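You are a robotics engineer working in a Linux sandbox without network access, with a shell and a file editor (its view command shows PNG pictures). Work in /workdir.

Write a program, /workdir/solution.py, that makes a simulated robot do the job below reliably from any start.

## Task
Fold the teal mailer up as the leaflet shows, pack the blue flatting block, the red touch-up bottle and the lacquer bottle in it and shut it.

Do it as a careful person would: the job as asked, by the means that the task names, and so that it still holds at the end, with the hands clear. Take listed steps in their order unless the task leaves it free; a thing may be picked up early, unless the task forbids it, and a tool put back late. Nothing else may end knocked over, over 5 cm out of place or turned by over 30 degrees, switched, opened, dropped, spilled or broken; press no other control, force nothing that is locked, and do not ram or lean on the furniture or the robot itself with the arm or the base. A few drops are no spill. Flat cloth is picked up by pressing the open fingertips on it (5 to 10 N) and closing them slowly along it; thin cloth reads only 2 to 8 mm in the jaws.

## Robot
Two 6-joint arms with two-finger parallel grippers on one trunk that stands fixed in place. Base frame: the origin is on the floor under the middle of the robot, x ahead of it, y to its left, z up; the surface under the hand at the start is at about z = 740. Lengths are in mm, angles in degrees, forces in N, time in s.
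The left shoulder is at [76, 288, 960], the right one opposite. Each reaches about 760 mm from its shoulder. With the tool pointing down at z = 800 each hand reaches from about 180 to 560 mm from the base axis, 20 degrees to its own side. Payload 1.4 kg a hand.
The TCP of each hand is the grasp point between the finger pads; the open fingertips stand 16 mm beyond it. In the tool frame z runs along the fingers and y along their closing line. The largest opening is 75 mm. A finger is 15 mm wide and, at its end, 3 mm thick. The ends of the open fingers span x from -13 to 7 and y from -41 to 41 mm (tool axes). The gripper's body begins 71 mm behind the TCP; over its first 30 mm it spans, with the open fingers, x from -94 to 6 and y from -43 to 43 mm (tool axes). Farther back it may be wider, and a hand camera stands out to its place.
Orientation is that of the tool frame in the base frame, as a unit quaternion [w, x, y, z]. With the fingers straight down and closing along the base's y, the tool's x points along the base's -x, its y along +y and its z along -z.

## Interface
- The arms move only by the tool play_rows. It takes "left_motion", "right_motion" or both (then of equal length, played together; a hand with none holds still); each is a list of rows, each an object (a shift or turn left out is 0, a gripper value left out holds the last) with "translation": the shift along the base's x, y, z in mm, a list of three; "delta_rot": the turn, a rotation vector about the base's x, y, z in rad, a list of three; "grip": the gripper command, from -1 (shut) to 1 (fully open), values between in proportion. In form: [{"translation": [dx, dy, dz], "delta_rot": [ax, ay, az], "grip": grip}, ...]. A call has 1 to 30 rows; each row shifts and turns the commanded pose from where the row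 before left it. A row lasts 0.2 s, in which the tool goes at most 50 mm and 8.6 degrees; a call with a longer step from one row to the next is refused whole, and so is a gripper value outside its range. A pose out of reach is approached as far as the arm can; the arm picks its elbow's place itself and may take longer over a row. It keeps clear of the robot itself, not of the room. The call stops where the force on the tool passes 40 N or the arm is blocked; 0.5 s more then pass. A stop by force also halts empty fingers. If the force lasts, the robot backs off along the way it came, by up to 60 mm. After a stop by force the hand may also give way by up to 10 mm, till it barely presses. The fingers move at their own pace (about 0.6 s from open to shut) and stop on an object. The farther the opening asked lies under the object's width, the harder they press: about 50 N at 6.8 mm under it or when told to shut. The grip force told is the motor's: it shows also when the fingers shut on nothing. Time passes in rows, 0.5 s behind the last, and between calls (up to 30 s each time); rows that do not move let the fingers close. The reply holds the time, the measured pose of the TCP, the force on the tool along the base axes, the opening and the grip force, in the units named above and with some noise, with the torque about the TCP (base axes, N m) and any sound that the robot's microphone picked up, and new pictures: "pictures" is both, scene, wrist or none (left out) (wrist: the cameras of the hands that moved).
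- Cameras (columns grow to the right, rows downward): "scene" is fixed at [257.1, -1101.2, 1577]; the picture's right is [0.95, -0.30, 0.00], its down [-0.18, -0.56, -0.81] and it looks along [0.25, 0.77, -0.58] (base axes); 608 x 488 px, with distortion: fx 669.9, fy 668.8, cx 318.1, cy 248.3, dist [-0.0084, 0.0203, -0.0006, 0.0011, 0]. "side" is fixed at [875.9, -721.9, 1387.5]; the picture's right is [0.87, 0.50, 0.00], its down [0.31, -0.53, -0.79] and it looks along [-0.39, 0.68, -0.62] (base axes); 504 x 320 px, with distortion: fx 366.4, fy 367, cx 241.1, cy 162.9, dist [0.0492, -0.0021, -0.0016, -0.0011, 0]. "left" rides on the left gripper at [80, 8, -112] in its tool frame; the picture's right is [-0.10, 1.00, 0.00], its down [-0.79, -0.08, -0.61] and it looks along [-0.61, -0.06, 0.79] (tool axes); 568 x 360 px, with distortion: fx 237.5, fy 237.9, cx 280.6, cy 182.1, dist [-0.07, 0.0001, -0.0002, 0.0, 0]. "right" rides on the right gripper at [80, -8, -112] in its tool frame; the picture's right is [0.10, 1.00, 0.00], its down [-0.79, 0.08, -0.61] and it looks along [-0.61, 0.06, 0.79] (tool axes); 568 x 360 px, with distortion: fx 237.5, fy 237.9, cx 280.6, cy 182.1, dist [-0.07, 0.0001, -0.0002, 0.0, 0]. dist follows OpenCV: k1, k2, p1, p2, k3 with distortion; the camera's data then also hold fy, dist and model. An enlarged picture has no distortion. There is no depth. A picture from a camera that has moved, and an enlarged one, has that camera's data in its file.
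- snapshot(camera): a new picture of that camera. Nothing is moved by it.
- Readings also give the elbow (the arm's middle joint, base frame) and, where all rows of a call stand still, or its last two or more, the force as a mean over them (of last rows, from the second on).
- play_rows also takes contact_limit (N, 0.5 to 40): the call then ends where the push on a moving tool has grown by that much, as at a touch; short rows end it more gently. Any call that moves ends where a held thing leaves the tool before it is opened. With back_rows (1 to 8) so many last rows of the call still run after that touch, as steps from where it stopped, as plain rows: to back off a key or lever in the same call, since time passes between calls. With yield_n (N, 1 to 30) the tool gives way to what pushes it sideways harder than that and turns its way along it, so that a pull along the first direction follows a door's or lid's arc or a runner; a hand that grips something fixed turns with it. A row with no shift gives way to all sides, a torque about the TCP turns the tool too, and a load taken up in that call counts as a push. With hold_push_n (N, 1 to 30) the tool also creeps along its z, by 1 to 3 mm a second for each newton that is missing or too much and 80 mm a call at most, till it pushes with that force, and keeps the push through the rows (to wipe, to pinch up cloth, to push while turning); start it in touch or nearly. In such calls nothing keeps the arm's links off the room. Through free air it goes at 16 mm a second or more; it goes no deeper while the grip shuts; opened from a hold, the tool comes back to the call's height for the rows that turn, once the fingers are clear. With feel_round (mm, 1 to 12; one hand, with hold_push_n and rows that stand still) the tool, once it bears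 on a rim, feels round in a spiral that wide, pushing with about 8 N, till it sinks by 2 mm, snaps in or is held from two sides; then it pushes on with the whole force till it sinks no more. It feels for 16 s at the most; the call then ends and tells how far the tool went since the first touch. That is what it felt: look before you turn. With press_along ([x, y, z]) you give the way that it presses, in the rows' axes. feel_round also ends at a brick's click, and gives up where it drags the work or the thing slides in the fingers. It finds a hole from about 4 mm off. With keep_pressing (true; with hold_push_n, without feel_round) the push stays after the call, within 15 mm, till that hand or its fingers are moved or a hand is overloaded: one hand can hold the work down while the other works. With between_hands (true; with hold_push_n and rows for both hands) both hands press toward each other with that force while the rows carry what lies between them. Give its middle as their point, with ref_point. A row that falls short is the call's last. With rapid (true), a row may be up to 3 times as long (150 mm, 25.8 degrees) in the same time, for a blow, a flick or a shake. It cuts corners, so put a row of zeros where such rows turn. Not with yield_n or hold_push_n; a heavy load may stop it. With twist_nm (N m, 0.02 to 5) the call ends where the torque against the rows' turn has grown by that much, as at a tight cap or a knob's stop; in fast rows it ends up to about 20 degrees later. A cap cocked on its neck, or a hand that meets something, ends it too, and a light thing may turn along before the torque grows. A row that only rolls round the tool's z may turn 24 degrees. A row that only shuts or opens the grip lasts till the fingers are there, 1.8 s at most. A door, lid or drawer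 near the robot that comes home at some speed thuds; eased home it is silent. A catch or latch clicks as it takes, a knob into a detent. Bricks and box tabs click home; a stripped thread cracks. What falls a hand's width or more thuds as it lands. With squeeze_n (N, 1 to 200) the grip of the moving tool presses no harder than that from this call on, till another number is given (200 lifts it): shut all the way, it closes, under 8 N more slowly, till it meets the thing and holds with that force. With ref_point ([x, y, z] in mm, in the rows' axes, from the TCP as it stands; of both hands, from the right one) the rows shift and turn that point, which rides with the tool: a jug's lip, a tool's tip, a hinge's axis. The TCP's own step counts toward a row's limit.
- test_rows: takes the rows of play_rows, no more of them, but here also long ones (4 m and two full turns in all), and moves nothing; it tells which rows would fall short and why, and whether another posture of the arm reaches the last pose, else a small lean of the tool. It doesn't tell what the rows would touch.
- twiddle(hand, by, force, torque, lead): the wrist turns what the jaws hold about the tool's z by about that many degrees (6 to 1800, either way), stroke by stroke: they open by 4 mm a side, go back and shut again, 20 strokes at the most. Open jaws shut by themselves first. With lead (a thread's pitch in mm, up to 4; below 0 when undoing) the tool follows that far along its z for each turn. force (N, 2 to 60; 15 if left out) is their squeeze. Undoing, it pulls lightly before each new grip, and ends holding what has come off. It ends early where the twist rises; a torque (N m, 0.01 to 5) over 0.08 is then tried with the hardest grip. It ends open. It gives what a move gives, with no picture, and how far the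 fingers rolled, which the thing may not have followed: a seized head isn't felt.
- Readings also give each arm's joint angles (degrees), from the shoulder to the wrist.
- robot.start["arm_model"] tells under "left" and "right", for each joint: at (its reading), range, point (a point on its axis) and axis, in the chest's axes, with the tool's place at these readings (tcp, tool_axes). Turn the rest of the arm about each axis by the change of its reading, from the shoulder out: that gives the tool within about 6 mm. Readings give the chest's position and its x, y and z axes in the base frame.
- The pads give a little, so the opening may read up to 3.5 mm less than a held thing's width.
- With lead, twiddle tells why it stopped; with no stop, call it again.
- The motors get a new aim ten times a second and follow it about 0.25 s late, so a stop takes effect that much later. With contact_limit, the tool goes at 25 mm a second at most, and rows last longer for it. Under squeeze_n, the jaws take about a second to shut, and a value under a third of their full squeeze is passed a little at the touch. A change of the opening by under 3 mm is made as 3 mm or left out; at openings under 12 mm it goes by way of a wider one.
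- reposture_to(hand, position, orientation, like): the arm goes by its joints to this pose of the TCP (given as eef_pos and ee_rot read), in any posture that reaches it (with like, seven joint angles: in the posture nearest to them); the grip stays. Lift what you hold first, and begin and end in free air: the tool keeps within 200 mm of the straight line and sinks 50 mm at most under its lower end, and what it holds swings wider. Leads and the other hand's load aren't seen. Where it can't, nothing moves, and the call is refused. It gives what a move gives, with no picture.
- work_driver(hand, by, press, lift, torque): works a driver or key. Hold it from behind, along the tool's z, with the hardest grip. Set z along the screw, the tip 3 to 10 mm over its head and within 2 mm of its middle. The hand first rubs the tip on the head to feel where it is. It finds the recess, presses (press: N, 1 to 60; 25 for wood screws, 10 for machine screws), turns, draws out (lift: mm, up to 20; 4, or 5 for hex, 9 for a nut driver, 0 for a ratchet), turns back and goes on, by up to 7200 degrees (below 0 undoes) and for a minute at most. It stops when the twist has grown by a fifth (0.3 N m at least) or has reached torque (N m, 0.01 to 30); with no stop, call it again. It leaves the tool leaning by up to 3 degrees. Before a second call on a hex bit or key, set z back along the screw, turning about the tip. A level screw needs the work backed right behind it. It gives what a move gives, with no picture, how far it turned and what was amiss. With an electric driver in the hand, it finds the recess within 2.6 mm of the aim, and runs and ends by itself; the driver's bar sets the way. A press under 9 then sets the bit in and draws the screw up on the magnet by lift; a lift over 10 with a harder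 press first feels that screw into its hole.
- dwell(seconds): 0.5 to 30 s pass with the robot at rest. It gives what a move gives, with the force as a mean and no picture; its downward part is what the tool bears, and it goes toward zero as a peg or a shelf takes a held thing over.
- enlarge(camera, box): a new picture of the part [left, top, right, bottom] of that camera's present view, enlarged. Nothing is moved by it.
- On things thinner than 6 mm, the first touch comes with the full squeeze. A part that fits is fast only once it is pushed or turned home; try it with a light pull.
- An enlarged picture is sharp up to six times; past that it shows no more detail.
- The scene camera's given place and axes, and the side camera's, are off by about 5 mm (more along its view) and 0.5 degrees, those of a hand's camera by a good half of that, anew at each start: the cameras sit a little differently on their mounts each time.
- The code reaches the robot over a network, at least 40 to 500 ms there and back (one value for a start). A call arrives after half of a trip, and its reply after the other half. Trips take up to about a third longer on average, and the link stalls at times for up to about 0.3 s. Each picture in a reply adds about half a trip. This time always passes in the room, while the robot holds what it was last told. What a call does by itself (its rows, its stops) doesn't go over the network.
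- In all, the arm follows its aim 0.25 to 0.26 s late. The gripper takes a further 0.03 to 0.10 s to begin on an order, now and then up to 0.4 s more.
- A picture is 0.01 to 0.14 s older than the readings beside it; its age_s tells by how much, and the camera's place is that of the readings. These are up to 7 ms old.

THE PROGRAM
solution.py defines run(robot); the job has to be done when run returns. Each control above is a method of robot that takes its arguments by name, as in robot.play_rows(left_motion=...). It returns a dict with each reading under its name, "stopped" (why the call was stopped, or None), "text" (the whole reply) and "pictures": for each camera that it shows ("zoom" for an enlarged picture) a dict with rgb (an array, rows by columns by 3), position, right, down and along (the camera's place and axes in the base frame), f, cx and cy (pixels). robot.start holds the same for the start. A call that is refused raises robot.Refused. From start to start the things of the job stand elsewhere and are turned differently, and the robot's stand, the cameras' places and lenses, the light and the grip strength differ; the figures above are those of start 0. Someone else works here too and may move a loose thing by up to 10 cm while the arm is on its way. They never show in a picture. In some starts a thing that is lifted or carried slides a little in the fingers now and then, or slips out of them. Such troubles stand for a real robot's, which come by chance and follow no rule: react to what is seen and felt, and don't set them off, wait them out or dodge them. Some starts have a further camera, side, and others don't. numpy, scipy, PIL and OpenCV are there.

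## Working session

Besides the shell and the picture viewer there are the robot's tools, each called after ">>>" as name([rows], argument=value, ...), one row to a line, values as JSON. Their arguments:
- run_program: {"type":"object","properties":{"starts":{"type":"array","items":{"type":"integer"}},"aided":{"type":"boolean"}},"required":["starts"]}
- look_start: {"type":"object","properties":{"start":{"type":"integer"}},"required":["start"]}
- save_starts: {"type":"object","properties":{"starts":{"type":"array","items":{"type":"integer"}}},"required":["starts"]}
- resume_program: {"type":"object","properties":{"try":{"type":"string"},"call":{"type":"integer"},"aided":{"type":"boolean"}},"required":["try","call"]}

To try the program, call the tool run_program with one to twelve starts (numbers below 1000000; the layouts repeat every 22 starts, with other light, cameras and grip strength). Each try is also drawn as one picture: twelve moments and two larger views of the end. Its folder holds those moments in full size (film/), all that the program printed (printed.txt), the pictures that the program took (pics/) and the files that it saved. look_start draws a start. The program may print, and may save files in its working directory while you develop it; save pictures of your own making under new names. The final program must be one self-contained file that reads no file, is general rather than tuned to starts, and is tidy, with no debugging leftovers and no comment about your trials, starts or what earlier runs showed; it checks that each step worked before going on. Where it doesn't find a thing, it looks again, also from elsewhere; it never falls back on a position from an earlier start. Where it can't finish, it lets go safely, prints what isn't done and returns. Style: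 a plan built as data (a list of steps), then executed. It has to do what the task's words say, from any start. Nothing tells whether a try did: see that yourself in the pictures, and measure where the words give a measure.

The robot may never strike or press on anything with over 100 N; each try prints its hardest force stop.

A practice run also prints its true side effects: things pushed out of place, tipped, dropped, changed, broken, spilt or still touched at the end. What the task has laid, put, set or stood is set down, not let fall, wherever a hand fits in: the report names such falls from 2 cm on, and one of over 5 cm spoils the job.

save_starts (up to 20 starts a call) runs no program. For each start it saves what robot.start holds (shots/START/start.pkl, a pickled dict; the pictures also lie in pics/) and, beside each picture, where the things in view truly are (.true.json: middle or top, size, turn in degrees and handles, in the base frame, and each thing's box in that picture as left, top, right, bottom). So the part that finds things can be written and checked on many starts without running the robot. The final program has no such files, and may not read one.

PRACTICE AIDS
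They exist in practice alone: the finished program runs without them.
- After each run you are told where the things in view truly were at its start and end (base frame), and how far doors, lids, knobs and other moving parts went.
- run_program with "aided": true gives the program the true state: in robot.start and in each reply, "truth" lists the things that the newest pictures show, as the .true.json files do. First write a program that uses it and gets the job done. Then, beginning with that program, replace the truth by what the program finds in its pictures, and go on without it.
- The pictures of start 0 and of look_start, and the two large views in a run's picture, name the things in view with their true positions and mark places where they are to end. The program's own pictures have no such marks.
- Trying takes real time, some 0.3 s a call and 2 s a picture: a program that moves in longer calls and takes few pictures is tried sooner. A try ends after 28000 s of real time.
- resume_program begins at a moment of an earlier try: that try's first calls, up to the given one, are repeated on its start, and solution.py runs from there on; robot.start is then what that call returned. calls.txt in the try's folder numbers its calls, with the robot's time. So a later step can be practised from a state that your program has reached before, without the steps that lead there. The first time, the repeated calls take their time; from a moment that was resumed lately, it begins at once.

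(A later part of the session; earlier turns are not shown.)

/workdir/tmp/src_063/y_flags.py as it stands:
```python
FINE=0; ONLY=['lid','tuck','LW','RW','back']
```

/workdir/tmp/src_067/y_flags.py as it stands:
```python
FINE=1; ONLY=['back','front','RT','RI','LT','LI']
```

```bash
cd /workdir; ls; wc -l src/*; cat mk.sh; cat src/y_flags.py 2>/dev/null
```

```text
box.py
devlib.py
dry.py
e.py
ed.py
kin.py
lg
m.jpg
mk.sh
mont.py
off.py
pics
runs
sh
shots
solution.py
src
st
start0
t1.py
tmp
vis.py
   176 src/a_geo.py
   114 src/b_arm.py
   279 src/c_see.py
   218 src/d_fit.py
   136 src/e_rig.py
   267 src/f_steps.py
   249 src/g_walls.py
   114 src/h_sides.py
   137 src/i_lid.py
   232 src/j_things.py
    65 src/k_plan.py
     1 src/y_flags.py
   103 src/z_dev.py
  2091 total
#!/bin/bash
# mk.sh [last] [run step]
cd /workdir; { cat src/[a-z]_*.py; echo "LAST=${1:-None}"; if [ -n "$2" ]; then echo "RESUME=('$2',$3)"; else echo "RESUME=None"; fi; } > solution.py
python -m pyflakes solution.py 2>/dev/null | head; python -c "import ast;ast.parse(open('solution.py').read())"
[ -n "$2" ] && grep "== \(step\|end\) $3 " runs/$2*/log.txt; true
FINE=0; ONLY=[]; ATTEMPTS=3; FAIL_ONCE=[1]
```

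```bash
cd /workdir; cat src/a_geo.py src/b_arm.py
```

```text
import re

import cv2
import numpy as np
from scipy.spatial.transform import Rotation

TABLE = 740.0
CARD = 3.0
UP = np.array([0.0, 0.0, 1.0])
TIP = np.array([0.0, 0.0, 16.0])
CORNER = np.array([5.0, 0.0, 16.0])
HANDS = ("left", "right")
OTHER = {"left": "right", "right": "left"}
OUTWARD = {"left": 1, "right": -1}


class Trouble(Exception):
    """A step did not come out as it should."""


# ---------------------------------------------------------------- geometry

def vec(*values):
    return np.array(values, float)


def unit(v):
    return np.asarray(v, float) / np.linalg.norm(v)


def limited(v, most):
    return v * most / max(most, np.linalg.norm(v))


def sin(degrees):
    return np.sin(np.radians(degrees))


def cos(degrees):
    return np.cos(np.radians(degrees))


def wrap(degrees):
    return (degrees + 180) % 360 - 180


def heading(degrees):
    return vec(cos(degrees), sin(degrees), 0)


def bearing(v):
    return np.degrees(np.arctan2(v[1], v[0]))


def rot(rotvec):
    return cv2.Rodrigues(np.asarray(rotvec, float))[0]


def turn(axis, degrees):
    return rot(np.asarray(axis, float) * np.radians(degrees))


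def rotvec(R):
    return Rotation.from_matrix(R).as_rotvec()


def inside(polygon, points):
    a, b = polygon, np.roll(polygon, -1, 0)
    x, y = points[:, :1], points[:, 1:2]
    cut = (b[:, 0] - a[:, 0]) * (y - a[:, 1]) / (b[:, 1] - a[:, 1] + 1e-12) + a[:, 0]
    return (((a[:, 1] > y) != (b[:, 1] > y)) & (x < cut)).sum(1) % 2 == 1


# ---------------------------------------------------------------- the mailer
# Its frame lies under the middle of the floor panel: u to the right, v toward the lid, w up.

def make_panels():
    """name: (parent, point on the crease, axis that folds it inward, outline on the flat blank)"""
    def arc(u, v, radius, first, last, n):
        return [(u + radius * cos(t), v + radius * sin(t)) for t in np.linspace(first, last, n)]

    def strip(u0, u1, half0, half1):
        return [(u0, -half0), (u1, -half1), (u1, half1), (u0, half0)]

    def band(half, v0, v1):
        return [(-half, v0), (half, v0), (half, v1), (-half, v1)]

    panels = {
        "floor": (None, (0, 0), (1, 0), band(85.7, -49, 49)),
        "front": ("floor", (0, -49), (-1, 0),
                  [(-82.4, -49), (-82.4, -114)] + arc(0, -114, 11, 180, 0, 7) + [(82.4, -114), (82.4, -49)]),
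        "back": ("floor", (0, 49), (1, 0), band(82.4, 49, 114)),
        "lid": ("back", (0, 114), (1, 0), band(74.4, 114, 208.6)),
        "tuck": ("lid", (0, 208.6), (1, 0),
                 [(-69.4, 208.6), (69.4, 208.6)] + arc(45.4, 243, 24, 0, 90, 5) + arc(-45.4, 243, 24, 90, 180, 5)),
    }
    ear = [(82.4, 52), (123, 52), (126.5, 55.5), (126.5, 97), (102, 111), (82.4, 112)]
    wing = [(74.4, 117), (84, 118), (94, 122), (104, 129), (116, 140), (129.5, 156), (129.5, 182), (74.4, 202)]
    for sign, side in ((-1, "left "), (1, "right ")):
        for name, parent, outline in (
                ("front ear", "front", [(u, -v) for u, v in ear[::-1]]),
                ("back ear", "back", ear),
                ("wing", "lid", wing),
                ("outer", "floor", strip(85.7, 150.8, 50, 50)),
                ("top", side + "outer", strip(150.8, 157.5, 46, 46)),
                ("inner", side + "top", strip(157.5, 219.5, 46, 43.5))):
            panels[side + name] = (parent, (sign * outline[0][0], 0), (0, -sign),
                                   [(sign * u, v) for u, v in outline[::sign]])
    return {name: (parent, vec(*point, CARD / 2), vec(*axis, 0), np.array(outline, float))
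            for name, (parent, point, axis, outline) in panels.items()}


def make_rim(spacing=4.0):
    """Points along all outlines: their panel, place, outward direction and whether they lie on a crease."""
    rows = []
    for index, name in enumerate(NAMES):
        outline = PANELS[name][3]
        for a, b in zip(outline, np.roll(outline, -1, 0)):
            n = max(1, round(np.linalg.norm(b - a) / spacing))
            out = unit([b[1] - a[1], a[0] - b[0]])
            points = a + np.outer((np.arange(n) + 0.5) / n, b - a)
            crease = np.any([inside(PANELS[m][3], points + 0.4 * out) for m in NAMES if m != name], 0)
            rows += [(index, *point, *out, flag) for point, flag in zip(points, crease)]
    rows = np.array(rows)
    return rows[:, 0].astype(int), rows[:, 1:3], rows[:, 3:5], rows[:, 5] > 0


def hangs_on(name, crease):
    return name is not None and (name == crease or hangs_on(PANELS[name][0], crease))


PANELS = make_panels()
NAMES = list(PANELS)
CREASES = NAMES[1:]
RIM_PANEL, RIM_POINT, RIM_OUT, RIM_CREASE = make_rim()
HANGS_ON = np.array([[hangs_on(name, crease) for crease in CREASES] for name in NAMES])


class Mailer:
    """Its state: place (3), tilt about x and y, yaw, then the angle of every crease (mm, degrees)."""
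    KEYS = ["x", "y", "z", "tilt x", "tilt y", "yaw"] + CREASES

    def __init__(self, state):
        self.state = np.array(state, float)
        self.p = self.state[:3]
        self.R = rot(np.radians([state[3], state[4], 0])) @ turn(UP, state[5])
        self.u, self.v = self.R[:, 0], self.R[:, 1]

    @classmethod
    def lying(cls, x, y, yaw):
        return cls([x, y, TABLE, 0, 0, yaw] + [0] * len(CREASES))

    def __getitem__(self, key):
        return self.state[self.KEYS.index(key)]

    def at(self, u, v, w=0.0):
        return self.p + self.R @ vec(u, v, w)

    def local(self, points):
        return (points - self.p) @ self.R

    def frames(self):
        frames = {"floor": (self.R, self.p)}
        for name, angle in zip(CREASES, self.state[6:]):
            parent, point, axis, _ = PANELS[name]
            R, p = frames[parent]
            fold = turn(axis, angle)
            frames[name] = (R @ fold, p + R @ (point - fold @ point))
        return frames

    def on(self, panel, u, v, w=CARD / 2):
        """Where a point of the flat blank is now."""
        R, p = self.frames()[panel]
        return p + R @ vec(u, v, w)


# ---------------------------------------------------------------- the arms

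class Arm:
    """One arm's kinematics, and the errors between its readings and where the hand truly is.

    error: joint offsets (6, degrees), sag under its weight (6, degrees), camera mount (3 mm, 3 degrees).
    """
    JOINTS = [0, 1, 3, 4, 5, 6]
    ERROR_SPREAD = vec(1.2, 1.8, 2.2, 3, 3, 3, 0, .3, .5, .7, .3, 0, 2.2, 2.2, 2.2, .3, .3, .3)
    PLAY_SPREAD = vec(.1, .1, .12, .25, .25, .25)
    STIFFNESS = vec(80, 80, 80, 10, 10, 10)

    def __init__(self, name, start):
        model, chest = start["arm_model"][name], np.array(start["chest position"], float)
        self.name = name
        self.q0 = np.array(model["at"], float)[self.JOINTS]
        self.limits = np.array(model["range"], float)[self.JOINTS]
        self.points = np.array(model["point"], float)[self.JOINTS] + chest
        self.axes = np.array([unit(model["axis"][j]) for j in self.JOINTS])
        self.tcp = np.array(model["tcp"], float) + chest
        self.R0 = Rotation.from_matrix(np.array(model["tool_axes"]).T).as_matrix()
        self.base = vec(*self.points[0][:2], TABLE)
        self.error = np.zeros(18)
        self.read(start)
        self.resync()
        self.unsure = False

    def read(self, reply):
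        self.q = np.array(reply[self.name + "_joint angles"], float)[self.JOINTS]
        self.read_p = np.array(reply[self.name + "_eef_pos"], float)
        self.read_R = Rotation.from_quat(np.roll(reply[self.name + "_ee_rot"], -1)).as_matrix()
        self.gap = reply[self.name + "_finger_gap"]
        self.force = np.array(reply[self.name + "_force"], float)

    def resync(self):
        """After a stop the robot's command is where the hand has got to."""
        self.command, self.aim, self.aim_q = (self.read_p, self.read_R), self.pose(), self.q
        self.push, self.unsure = np.zeros(3), True

    def forward(self, q):
        R, t, points, axes = np.eye(3), np.zeros(3), [], []
        for point, axis, angle in zip(self.points, self.axes, q - self.q0):
            points.append(R @ point + t)
            axes.append(R @ axis)
            joint = turn(axis, angle)
            R, t = R @ joint, t + R @ (point - joint @ point)
        return R @ self.tcp + t, R @ self.R0, np.array(points), np.array(axes)

    def inverse(self, p, R, q=None):
        """Joint angles for a pose, and how far they keep from their limits (below zero: out of reach)."""
        q = vec(bearing(p - self.base), 40, 90, 35, 90, 0) if q is None else q
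        for _ in range(30):
            p_now, R_now, points, axes = self.forward(q)
            miss = np.r_[p - p_now, 200 * rotvec(R @ R_now.T)]
            if np.linalg.norm(miss) < 0.2:
                q = wrap(q)
                return q, np.minimum(q - self.limits[:, 0], self.limits[:, 1] - q).min()
            J = np.vstack([np.cross(axes, p_now - points).T, 200 * axes.T])
            step = np.degrees(J.T @ np.linalg.solve(J @ J.T + 9 * np.eye(6), miss))
            q = q + step * min(1, 25 / np.abs(step).max())
        return np.clip(wrap(q), *self.limits.T), -90.0

    def offsets(self, q, error):
        p, _, points, axes = self.forward(q)
        return error[:6] + error[6:12] * (np.cross(p - points, -UP) * axes).sum(1) / 400

    def drift(self, q, error, play=0):
        """The rigid motion (R, t) from the hand as read at these joint angles to the true hand."""
        p0, R0 = self.forward(q)[:2]
        p1, R1 = self.forward(q + self.offsets(q, error) + play)[:2]
        return R1 @ R0.T, p1 - R1 @ R0.T @ p0

    def pose(self):
        R, t = self.drift(self.q, self.error)
        return R @ self.read_p + t, R @ self.read_R

    def tip(self, offset=TIP):
        p, R = self.pose()
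        return p + R @ offset

    def command_for(self, p, R, push=np.zeros(3)):
        """The pose to ask for so that the hand truly goes to (p, R) while its fingertips push with a force."""
        q, margin = self.inverse(p, R, self.aim_q)
        if margin > -20:
            self.aim_q = q - self.offsets(q, self.error)
        drift, t = self.drift(self.aim_q, self.error)
        p0, R0, points, axes = self.forward(self.aim_q)
        give = np.cross(axes, p0 + R0 @ TIP - points) @ push / 1000 / self.STIFFNESS
        p1, R1 = self.forward(self.aim_q + np.degrees(give))[:2]
        return drift.T @ (p - t) + p1 - p0, R1 @ R0.T @ drift.T @ R


def tool(along, closing, camera):
    """The hand's orientation: fingers along one direction, closing along another, its camera toward a third."""
    z = unit(along)
    x = unit(np.cross(closing, z))
    x = x if x @ camera > 0 else -x
    return np.column_stack([x, np.cross(z, x), z])


def leaning(toward, tilt):
    """A direction that leans from straight down toward a level one."""
    return unit([toward[0], toward[1], 0]) * sin(tilt) - UP * cos(tilt)


def raised(pose, height):
    return pose[0] + height * UP, pose[1]


def tip_at(point, R, offset=TIP):
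    """The pose that puts a point of the hand (the fingertips, unless told otherwise) at a place."""
    return point - R @ offset, R
```

```bash
cd /workdir; cat src/e_rig.py
```

```text
# ---------------------------------------------------------------- moving and looking

class Rig:
    """The robot, moved in true poses."""

    def __init__(self, robot):
        self.robot = robot
        self.arms = {hand: Arm(hand, robot.start) for hand in HANDS}
        self.known = Estimate(self.arms)
        self.fixed = {name: View(name, picture) for name, picture in robot.start["pictures"].items() if name not in HANDS}
        self.things = make_things()
        self.edge = None
        self.holder = None
        self.locked = set()
        self.stopped = None
        self.clicks = 0

    @property
    def mailer(self):
        return self.known.mailer

    def take(self, reply):
        self.clicks += sum(line.count("click") for line in reply["text"].split("\n") if line.startswith("heard"))
        for arm in self.arms.values():
            if arm.name + "_eef_pos" in reply:
                arm.read(reply)
        return reply

    def line(self, hand, poses, step=35.0, swing=7.0):
        """Poses a row apart, on straight lines from the hand's present aim through the given ones."""
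        (p, R), path = self.arms[hand].aim, []
        for p_next, R_next in poses:
            change = rotvec(R_next @ R.T)
            n = int(np.ceil(max(np.linalg.norm(p_next - p) / step, np.degrees(np.linalg.norm(change)) / swing, 0.5)))
            path += [(p + (p_next - p) * t, rot(change * t) @ R) for t in np.arange(1, n + 1) / n]
            p, R = p_next, R_next
        return path

    def rows(self, hand, marks):
        """The robot's rows for marks of (pose, gap, push)."""
        arm, rows = self.arms[hand], []
        for pose, gap, push in marks:
            (p, R), (p_next, R_next) = arm.command, arm.command_for(*pose, push)
            shift, change = limited(p_next - p, 48), limited(rotvec(R_next @ R.T), 0.147)
            rows.append({"translation": shift.tolist(), "delta_rot": change.tolist()})
            if gap is not None:
                rows[-1]["grip"] = float(np.clip(gap / 37.5 - 1, -1, 1))
            arm.command, arm.aim, arm.push = (p + shift, rot(change) @ R), pose, push
        return rows

    def play(self, paths, gaps=None, pushes=None, sliding=False, **options):
        """Run paths {hand: poses}, together. False if it was cut short.

        gaps {hand: opening, or one for each pose}; pushes {hand: force to build up on the way and then keep}.
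        sliding: card is meant to slide between the fingers, so that its leaving them does not end the move.
        """
        n, done, marks = max(len(path) for path in paths.values()), 0, {}
        for hand, path in paths.items():
            before, gap, push = self.arms[hand].push, (gaps or {}).get(hand), (pushes or {}).get(hand)
            ramped = np.linspace(before, before if push is None else push, n + 1)[1:]
            marks[hand] = [(path[k], gap[k] if np.ndim(gap) else gap, ramped[i])
                           for i, k in enumerate(np.arange(n) * len(path) // n)]
        while done < n:
            rows = {hand + "_motion": self.rows(hand, marks[hand][done:done + 30]) for hand in marks}
            reply = self.take(self.robot.play_rows(**rows, **options))
            self.stopped = reply["stopped"] or ("out of reach" if "out of reach" in reply["text"] else None)
            if not self.stopped:
                done += 30
            elif sliding and "left the tool" in self.stopped:
                row = re.search(r"stopped in row (\d+)", reply["text"])
                done, n = done + (int(row[1]) if row else 30), n + 1
                for hand, arm in self.arms.items():
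                    marks.setdefault(hand, [(arm.aim, None, arm.push)] * (n - 1)).append(marks[hand][-1])
                    arm.command, arm.unsure = (arm.read_p, arm.read_R), True
            else:
                for hand in HANDS if reply["stopped"] else paths:
                    self.arms[hand].resync()
                return False
        return True

    def move(self, hand, *poses, gap=None, push=None, step=35.0, swing=7.0, **options):
        return self.play({hand: self.line(hand, poses, step, swing)}, {hand: gap}, {hand: push}, **options)

    def bear(self, hand, push, rows=5):
        return self.play({hand: [self.arms[hand].aim] * rows}, pushes={hand: push})

    def recover(self, hand):
        """After a stop the robot's command isn't known exactly: set it anew, in free air."""
        arm = self.arms[hand]
        if arm.unsure or np.linalg.norm(arm.read_p - arm.command[0]) > 16:
            p, R = arm.command_for(*arm.aim)
            self.take(self.robot.reposture_to(hand=hand, position=p.tolist(), like=np.insert(arm.q, 2, 0).tolist(),
                                              orientation=np.roll(Rotation.from_matrix(R).as_quat(), 1).tolist()))
            arm.command, arm.unsure = (p, R), False

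    def shift(self, hand, by, **options):
        p, R = self.arms[hand].aim
        return self.move(hand, (p + by, R), **options)

    def grip(self, hand, gap, **options):
        return self.play({hand: [self.arms[hand].aim] * 2}, {hand: gap}, **options)

    def wait(self, seconds):
        self.take(self.robot.dwell(seconds=seconds))

    def picture(self, name, around=None, half=300.0):
        if name in HANDS:
            arm = self.arms[name]
            for _ in range(4):
                before = arm.read_p
                reply = self.take(self.robot.snapshot(camera=name))
                if np.linalg.norm(arm.read_p - before) < 0.6:
                    break
                note("  unsteady", np.linalg.norm(arm.read_p - before))
            return self.known.place(View(name, reply["pictures"][name], arm))
        if around is None:
            return self.known.place(View(name, self.take(self.robot.snapshot(camera=name))["pictures"][name]))
        camera = self.known.place(self.fixed[name])
        size = camera.size / 2 * min(1, 2 * half * camera.f[0] / np.linalg.norm(around - camera.p) / camera.size[0])
        middle = np.clip(camera.project(around), size, camera.size - size)
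        box = [int(round(value)) for value in np.r_[middle - size, middle + size]]
        return self.known.place(View(name, self.take(self.robot.enlarge(camera=name, box=box))["pictures"]["zoom"]))

    def look(self, *cameras, tries=0):
        """Fit the mailer to new pictures. The arms' errors may change with it, and their aims are kept true."""
        before = {hand: arm.drift(arm.aim_q, arm.error) for hand, arm in self.arms.items()}
        views = [self.picture(name, self.mailer.at(0, 30, 40)) for name in cameras]
        self.shares = self.known.fit_any(views, tries)
        for hand, arm in self.arms.items():
            (R0, t0), (R1, t1), (p, R) = before[hand], arm.drift(arm.aim_q, arm.error), arm.aim
            arm.aim = (R1 @ R0.T @ (p - t0) + t1, R1 @ R0.T @ R)
        if max(self.shares) < 0.2 and len(cameras) > 1:
            raise Trouble("the mailer is not where it should be")
        return views
```

```bash
cd /workdir; cat src/i_lid.py src/k_plan.py src/z_dev.py; cat tmp/q7.py
```

```text
def stand_by(rig, hand):
    """Watch the box from the side, out of the other hand's way."""
    rig.move(hand, watching(rig.arms[hand], rig.mailer.at(-50 * OUTWARD[hand], 25, 70), 410, 15, 0))


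def fold_wing(rig, hand):
    """The push begins low down and far out on the wing, where its own crease gives before the lid's does."""
    m, s, arm, name = rig.mailer, -OUTWARD[hand], rig.arms[hand], f"{hand} wing"
    deepest = 158 if m[name] < 60 else 166

    def along(angle):
        return s * m.u * cos(angle) - m.v * sin(angle)

    def against(angle, off=4):
        R = tool(leaning(-s * m.u + m.v * (0.1 + angle / 400), 50), m.v, UP) @ turn(UP, -25 * s)
        radius, height = (np.interp(angle, (50, 100), ends) for ends in ((46, 41), (105, 117)))
        return tip_at(m.at(74.4 * s, 49, height) + radius * along(angle) - off * along(angle + 90), R)

    p, R = against(0, 26)
    rig.move(hand, (p + 80 * s * m.u + 30 * UP - 90 * m.v, R), (p + 60 * s * m.u, R), gap=0)
    rig.move(hand, (p, R), step=15)
    settle(rig, hand, p, offset=np.zeros(3), within=3)
    sweep(rig, hand, against, lambda angle: along(angle + 90), np.linspace(25, deepest, 6), 2, 16)
    note(m.local(arm.tip()), m.local(against(deepest)[0] + against(deepest)[1] @ TIP)), peek(rig, hand, "scene")
    rig.wait(15)
    rig.move(hand, against(130), against(95), against(55), step=10, push=NO_PUSH)
    rig.shift(hand, 60 * s * m.u + 40 * UP - 30 * m.v)
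    moved(rig, 3, **{name: (93, 10)}, lid=(0, 5))
    survey(rig, hand)


def forward(m, angle):
    """The direction that is tipped so far from upright toward the box's front."""
    return UP * cos(angle) - m.v * sin(angle)


def along_lid(m, lid, radius=94.6):
    return m.at(-8, 49, 66.5) + radius * forward(m, lid)


def fold_tuck(rig):
    """Pinch the tuck flap and tip it forward, bearing down on the lid so that the box stays put."""
    m, arm = rig.mailer, rig.arms["right"]

    def holding(angle, lid, radius=22):
        up = forward(m, angle)
        return tip_at(along_lid(m, lid) + radius * up, tool(-up * cos(23) - m.u * sin(23), np.cross(up, m.u), m.u))

    lid = m["lid"]
    stand_by(rig, "left")
    rig.move("right", holding(30, lid, 110), holding(8, lid, 75), gap=50)
    rig.move("right", holding(4, lid), step=12)
    settle(rig, "right", holding(4, lid)[0], offset=np.zeros(3), within=3)
    pinch(rig, "right", what="tuck flap")
    rig.move("right", holding(8, lid + 4), step=2, push=-5 * UP)
    rig.move("right", *[holding(angle, lid + 3) for angle in range(24, 85, 12)], step=8, swing=5)
    note(m.local(arm.tip()), arm.force), peek(rig, "scene")
    rig.wait(20)
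    rig.move("right", holding(65, lid + 2), holding(48, lid), step=8, swing=6, push=NO_PUSH)
    rig.grip("right", 30)
    rig.move("right", holding(48, lid, 100), step=15)
    moved(rig, 5, tuck=(45, 8), lid=(0, 5))
    survey(rig, "right")


def spanning(m, tips):
    """The right hand's pose and opening that put its fingertips at two points, coming in from the side."""
    closing = unit(tips[0] - tips[1])
    R = tool(np.cross(m.u, closing) * cos(62) - m.u * sin(62), closing, m.u)
    return tip_at(tips.mean(0) + 25 * m.u, R, CORNER), np.linalg.norm(tips[0] - tips[1])


BEHIND_BOX = [(-170, 0, 110, -0.1), (-150, 78, 60, -0.05), (-60, 78, 35, 0.05), (-10, 70, 28, 0.14)]


def behind_box(m, u, v, w, round_by):
    return tip_at(m.at(u, v, w), tool(leaning(m.u - round_by * m.v, 50), UP + 0.1 * m.v, -m.v), CORNER)


def back_up(rig):
    """Stand the left hand's fingertips behind the back wall, so that the box cannot slide away."""
    m = rig.mailer
    rig.move("left", *[behind_box(m, *place) for place in BEHIND_BOX], gap=0)
    settle(rig, "left", m.at(-10, 62, 28), offset=CORNER)
    rig.shift("left", -12 * m.v, step=3)
    note(m.local(rig.arms["left"].tip(CORNER)))
    moved(rig, 3)
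    rig.look("right", "scene")


def tuck_in(rig):
    """Straddle the tuck's crease and squeeze, which bends the flap right in, and bring the lid down like that."""
    m, arm = rig.mailer, rig.arms["right"]
    if m["lid"] > 70:
        return
    back_up(rig)
    m = rig.mailer

    def tips(lid, tuck, radius=42, off=1.5):
        return np.array([along_lid(m, lid) + radius * forward(m, lid + tuck) + off * forward(m, lid + tuck - 90),
                         along_lid(m, lid, 61) - off * forward(m, lid + 90)])

    first, bent = min(m["lid"], 46), max(45, m["tuck"])
    stages = [tips(m["lid"], bent)]
    stages += [tips(max(first, lid), tuck) for lid, tuck in ((6, 66), (12, 86), (20, 104), (30, 117), (43, 121), (55, 121)) if tuck > bent]
    stages += [tips(63, 118, 36), tips(72, 110, 24), np.array([m.at(-8, -62, 80), tips(84, 0)[1]])]
    (p, R), gap = spanning(m, stages[0])
    out = np.cross(unit(stages[0][0] - stages[0][1]), m.u)
    rig.move("right", (p + 40 * out + 110 * m.u + 60 * UP, R), (p + 25 * out + 80 * m.u, R), (p + 14 * out, R), gap=gap)
    settle(rig, "right", p + 12 * out, offset=np.zeros(3))
    extra = np.zeros(3)
    for a, b in zip([stages[0] + 12 * out, *stages], stages):
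        leg = [spanning(m, between) for between in np.linspace(a, b, 5)[1:]]
        (p, R), _ = leg[-1]
        rig.play({"right": [(p + extra, R) for (p, R), _ in leg]}, {"right": [gap for _, gap in leg]}, sliding=True)
        lag = p + R @ TIP - arm.tip()
        extra = limited(extra + 0.7 * lag, 16)
        note("lag", lag @ m.R, arm.gap, arm.force @ m.R), peek(rig, "scene")
    rig.wait(12)
    rig.move("right", raised(arm.pose(), 10), raised(arm.pose(), 70), step=15)
    rig.move("left", *[behind_box(m, *place) for place in BEHIND_BOX[::-1]], step=15)
    moved(rig, 8, lid=(80, 8), tuck=(95, 6), left_wing=(90, 2), right_wing=(90, 2))
    survey(rig)


def press_lid(rig):
    """Press the lid right down near its front, and hold it there till its crease has set."""
    m = rig.mailer
    stand_by(rig, "left")
    press_on(rig, "right", m.on("lid", 0, 190, -CARD), tool(leaning(m.v, 8), m.v, m.u), 4, hover=40)
    rig.move("right", tip_at(m.at(0, -28, 66), rig.arms["right"].aim[1]), push=-10 * UP, step=3)
    note(m.local(rig.arms["right"].tip()), rig.arms["right"].force), peek(rig, "scene")
    rig.wait(25)
    lift_off(rig, "right", 60)
    moved(rig, 4, lid=(90, 6), tuck=(90, 2))
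    survey(rig)



# ---------------------------------------------------------------- the plan

def make_plan():
    """Stages as (what it achieves, steps). A stage whose steps run into trouble is begun again."""
    plan = [
        ("find the blank and the things to pack", [(find_blank,), (calibrate,), (find_bench_edge,), (find_things,)]),
        ("turn the blank to face the robot", [(clear_bench,), (turn_blank,), (calibrate,), (find_bench_edge,), (clear_bench,)]),
        ("crease the front and back walls", [(turn_blank,), (overhang_front,), (lift_blank,), (take_front,), (fold_back,),
                                             (check, "back", 22, 100), (check, "front", 22, 100)]),
        ("fold the front and back walls up", [(fold_front,), (press_back,), (check, "back", 72, 100), (check, "front", 60, 100)])]
    plan += [(f"fold the {hand} {wall} ear in",
              [(hold_front, OTHER[hand]), (fold_ear, hand, wall), (check, f"{hand} {wall} ear", 65, 125)])
             for hand in HANDS for wall in ("front", "back")]
    for hand in HANDS[::-1]:
        plan += [(f"fold the {hand} side wall up and lock it",
                  [(hold_front, OTHER[hand]), (fold_ear, hand, "front"), (fold_ear, hand, "back"), (right_back, hand),
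                   (raise_side, hand), (lock_side, hand)]),
                 (f"press the {hand} side wall home", [(let_go,), (seat_side, hand)])]
    plan += [(f"pack the {thing.name}", [(pack, thing.colour)]) for thing in make_things()]
    plan += [(f"fold the {hand} wing in", [(hold_front, OTHER[hand]), (fold_wing, hand), (check, f"{hand} wing", 87, 112)])
             for hand in HANDS]
    plan += [("fold the tuck flap in", [(let_go,), (fold_tuck,), (check, "tuck", 30, 70)]),
             ("shut the lid", [(tuck_in,), (check, "lid", 70, 115), (press_lid,), (check, "lid", 85, 115)])]
    return plan


def back_off(rig):
    """Let go of whatever is held and draw both hands clear."""
    for hand, arm in rig.arms.items():
        rig.bear(hand, NO_PUSH, 3)
        rig.grip(hand, min(75, arm.gap + 30), squeeze_n=200)
        if hand == rig.holder:
            rig.shift(hand, 75 * UP, step=15)
        elif arm.tip()[2] < TABLE + 200:
            draw_back(rig, hand, 70)
            rig.shift(hand, vec(0, 80 * OUTWARD[hand], 30))
        rest(rig, hand)
    rig.holder = None


def achieve(rig, goal, steps, attempts=3):
    for attempt in range(attempts):
        try:
            if attempt and rig.edge:
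                moved(rig, 12, front=(None, 7), back=(None, 7))
                survey(rig, tries=60)
            for step, *arguments in steps:
                step(rig, *arguments)
            return True
        except (Trouble, rig.robot.Refused) as trouble:
            print(f"Could not {goal}: {trouble}")
            back_off(rig)
    return False


def run(robot):
    rig, plan = Rig(robot), make_plan()
    for index, (goal, steps) in enumerate(plan):
        if not achieve(rig, goal, steps):
            print("Not done: " + "; ".join(goal for goal, _ in plan[index:]))
            return
    rest(rig)
    print("The mailer is folded, packed and shut.")
# ---------------------------------------------------------------- DEV ONLY
import os, pickle, traceback
np.set_printoptions(precision=1, suppress=True, linewidth=220, legacy='1.25')
_log = open('log.txt', 'w'); TRUTH = {}
def _fmt(x):
    if isinstance(x, (float, np.floating)): return '%.2f' % x if abs(x) < 2 else '%.1f' % x
    if isinstance(x, (list, tuple)): return '[' + ' '.join(_fmt(y) for y in x) + ']'
    if isinstance(x, dict): return '{' + ' '.join(f'{k}:{_fmt(v)}' for k, v in x.items()) + '}'
    return ' '.join(str(x).split())
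def note(*a): print(*[_fmt(x) for x in a], file=_log, flush=True)
def _short(n):
    n = n[12:].replace(' wall top', ' top').replace(' wall', '').replace('lid wing', 'wing').replace(' flap', ''); return n
class Spy:
    def __init__(s, robot, n=0): s.r = robot; s.n = n; s.start = robot.start; s.Refused = robot.Refused; s.fresh = {}; s.note(robot.start)
    def note(s, r):
        for l in r.get('text', '').split('\n'):
            if l and not l.startswith(('time', 'left_', 'right_', 'chest', 'left joints allow', 'right joints allow', 'taken', 'mean')) and 'times; it has' not in l and 'stops so far' not in l: note('  #', s.n, l[:260])
        for t in r.get('truth') or []:
            if isinstance(t, dict) and ('bottle' in t['name'] or 'block' in t['name']) and t['name'] in TRUTH and np.linalg.norm(np.subtract(t['centre'], TRUTH[t['name']]['centre'])) > 4: note('  ! moved', s.n, t['name'][:7], TRUTH[t['name']]['centre'], t['centre'], t['tilt'])
            if isinstance(t, dict): TRUTH[t['name']] = s.fresh[t['name']] = t
    def __getattr__(s, name):
        def call(**k):
            s.n += 1
            try: r = getattr(s.r, name)(**k)
            except s.Refused as e: note('  # REFUSED', s.n, str(e)[:260]); raise
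            s.note(r); s.last = r; return r
        return call
def truth_of(n):
    t = TRUTH.get(n); return 'T%s y%s t%s' % ([round(x) for x in t['centre']], t['yaw'], t['tilt']) if t else ''
def keep(rig, v):
    _save(rig, v, False); pickle.dump(dict(image=v.image.astype(np.uint8), p=v.p, R=v.R, f=v.f, c=v.centre, dist=v.dist, truth=dict(rig.robot.fresh)), open('i%03d.pkl' % rig.robot.n, 'wb'))
def _abbr(n): return ''.join(w[0] for w in n.split()).upper() if ' ' in n else n
def truth_line(rig):
    f = rig.robot.fresh; m = f.get('teal mailer')
    return ('%s y%s t%s ' % (m['centre'], m['yaw'], m['tilt']) if m else '') + ' '.join('%s=%.*f' % (_abbr(_short(n)), FINE, t['now']) for n, t in sorted(f.items()) if 'now' in t and abs(t['now']) > 1.5 and (not ONLY or _abbr(_short(n)) in ONLY))
def _save(rig, v, overlay):
    k = 1.0 if v.size[0] > 560 else 1.2
    im = cv2.resize(v.image[..., ::-1].clip(0, 255).astype(np.uint8), None, fx=k, fy=k)
    if overlay:
        e = expected_edges(rig.mailer.frames(), v); d, ok = find_edges(v, e, 3)
        for p, o in zip(e['pixel'], ok): cv2.circle(im, (round(k * p[0]), round(k * p[1])), 1, (0, 255, 255) if o else (0, 0, 255), -1)
    cv2.imwrite('v%03d_%s.jpg' % (rig.robot.n, v.name), im)
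def _keep(rig, views, before=None):
    arms = rig.arms
    pickle.dump(dict(views=views, x=before or (rig.known.x, rig.known.cov), truth=dict(rig.robot.fresh), arms=arms), open('k%03d.pkl' % rig.robot.n, 'wb'))
def peek(rig, *cams, half=230.):
    rig.robot.fresh = {}
    for c in cams: _save(rig, rig.picture(c, rig.mailer.at(0, 20, 50), half), False)
    note('   peek', rig.robot.n, truth_line(rig))
_look = Rig.look
_vinit = View.__init__
def _dev_vinit(s, name, picture, arm=None): _vinit(s, name, picture, arm); s.raw = picture if arm or picture['f'] > 700 else None
View.__init__ = _dev_vinit
def _dev_look(rig, *cams, **k):
    before = (rig.known.x.copy(), rig.known.cov.copy())
    rig.robot.fresh = {}; views = _look(rig, *cams, **k); m = rig.mailer
    if getattr(rig, 'loud', 0) and abs(m['back']) > 20: pickle.dump(dict(pics=[v.raw for v in views], q=[getattr(v, 'q', None) for v in views], tool=[getattr(v, 'tool_R', None) for v in views], names=cams, x=before, truth=dict(rig.robot.fresh), k=k), open('k%03d.pkl' % rig.robot.n, 'wb'))
    if getattr(rig, 'loud', 0) and not rig.known.cov[0, 0]:
        for v in views: _save(rig, v, True)
        note('   look', rig.robot.n, rig.shares, m.state[:6], ' '.join('%s=%.0f' % (_abbr(n), m[n]) for n in CREASES if abs(m[n]) > 1.5), '| true', truth_line(rig))
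    return views
Rig.look = _dev_look
_trace = open('trace.txt', 'w'); _take = Rig.take
def _dev_take(rig, reply):
    r = _take(rig, reply); m = rig.mailer
    print(rig.robot.n, traceback.extract_stack()[-4].name, ' | '.join('%s tip%s aim%s g%.0f F%s' % (h[0], _fmt(m.local(a.tip()).round().astype(int)), _fmt(m.local(a.aim[0] + a.aim[1] @ TIP).round().astype(int)), a.gap, _fmt((a.force @ m.R).round().astype(int))) for h, a in rig.arms.items()), file=_trace, flush=True)
    return r
Rig.take = _dev_take
def _dump(rig, name):
    r, rig.robot = rig.robot, None
    import copyreg, io
    class P(pickle.Pickler):
        def reducer_override(s, o):
            if type(o) in (Rig, Arm, Estimate, View, Mailer, Thing): return (object.__new__, (object,)) if 0 else (dict, (), None, None, iter([('__cls__', type(o).__name__)] + list(vars(o).items())))
            return NotImplemented
    P(open(name, 'wb')).dump((rig, r.n, TRUTH)); rig.robot = r
def _revive(o, seen):
    if id(o) in seen: return seen[id(o)]
    if isinstance(o, dict):
        if '__cls__' in o:
            x = seen[id(o)] = object.__new__(globals()[o['__cls__']]); vars(x).update({k: _revive(v, seen) for k, v in o.items() if k != '__cls__'}); return x
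        x = seen[id(o)] = {}; x.update({k: _revive(v, seen) for k, v in o.items()}); return x
    if isinstance(o, list): return [_revive(v, seen) for v in o]
    return o
def run(robot):
    first = 0
    if RESUME:
        first = RESUME[1]; d, n, t = pickle.load(open('../%s/ck%d.pkl' % (RESUME[0] if '_' in RESUME[0] else RESUME[0] + '_' + os.getcwd().split('_')[-1], first), 'rb')); rig = _revive(d, {}); TRUTH.update(t); rig.robot = Spy(robot, n); vars(rig).setdefault('locked', set()); [vars(a).setdefault('push', np.zeros(3)) for a in rig.arms.values()]
    else: rig = Rig(Spy(robot))
    plan = make_plan(); rig.loud = 1
    def logged(step):
        def call(rig, *a):
            if step is not check: note('--', step.__name__, a, rig.robot.n)
            try: step(rig, *a)
            except Exception as e: note('FAILED', rig.robot.n, [f.name for f in traceback.extract_tb(e.__traceback__)][1:], repr(e), '' if isinstance(e, Trouble) else traceback.format_exc()[-400:]); raise
        return call
    try:
        for i, (goal, steps) in list(enumerate(plan))[first:LAST]:
            note('== step', i, goal, 'call', rig.robot.n); _dump(rig, 'ck%d.pkl' % i)
            if not achieve(rig, goal, [(logged(f), *a) for f, *a in steps], ATTEMPTS): return
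        if LAST is None: rest(rig)
        note('== end', i + 1, 'call', rig.robot.n); _dump(rig, 'ck%d.pkl' % (i + 1))
    except Exception as e: note('CRASH', traceback.format_exc()[-500:])
exec(open('/workdir/tmp/q5.py').read().split('st.update(front=48')[0])
st.update(front=90,back=90,tuck=45,lid=2,**{f'{h}_{n}':90 for h in HANDS for n in ('outer','top','inner','front_ear','back_ear','wing')})
go(survey); go(tuck_in); st.update(lid=48,tuck=60); go(survey); go(tuck_in,lid=82,tuck=95); go(survey); go(press_lid)
```

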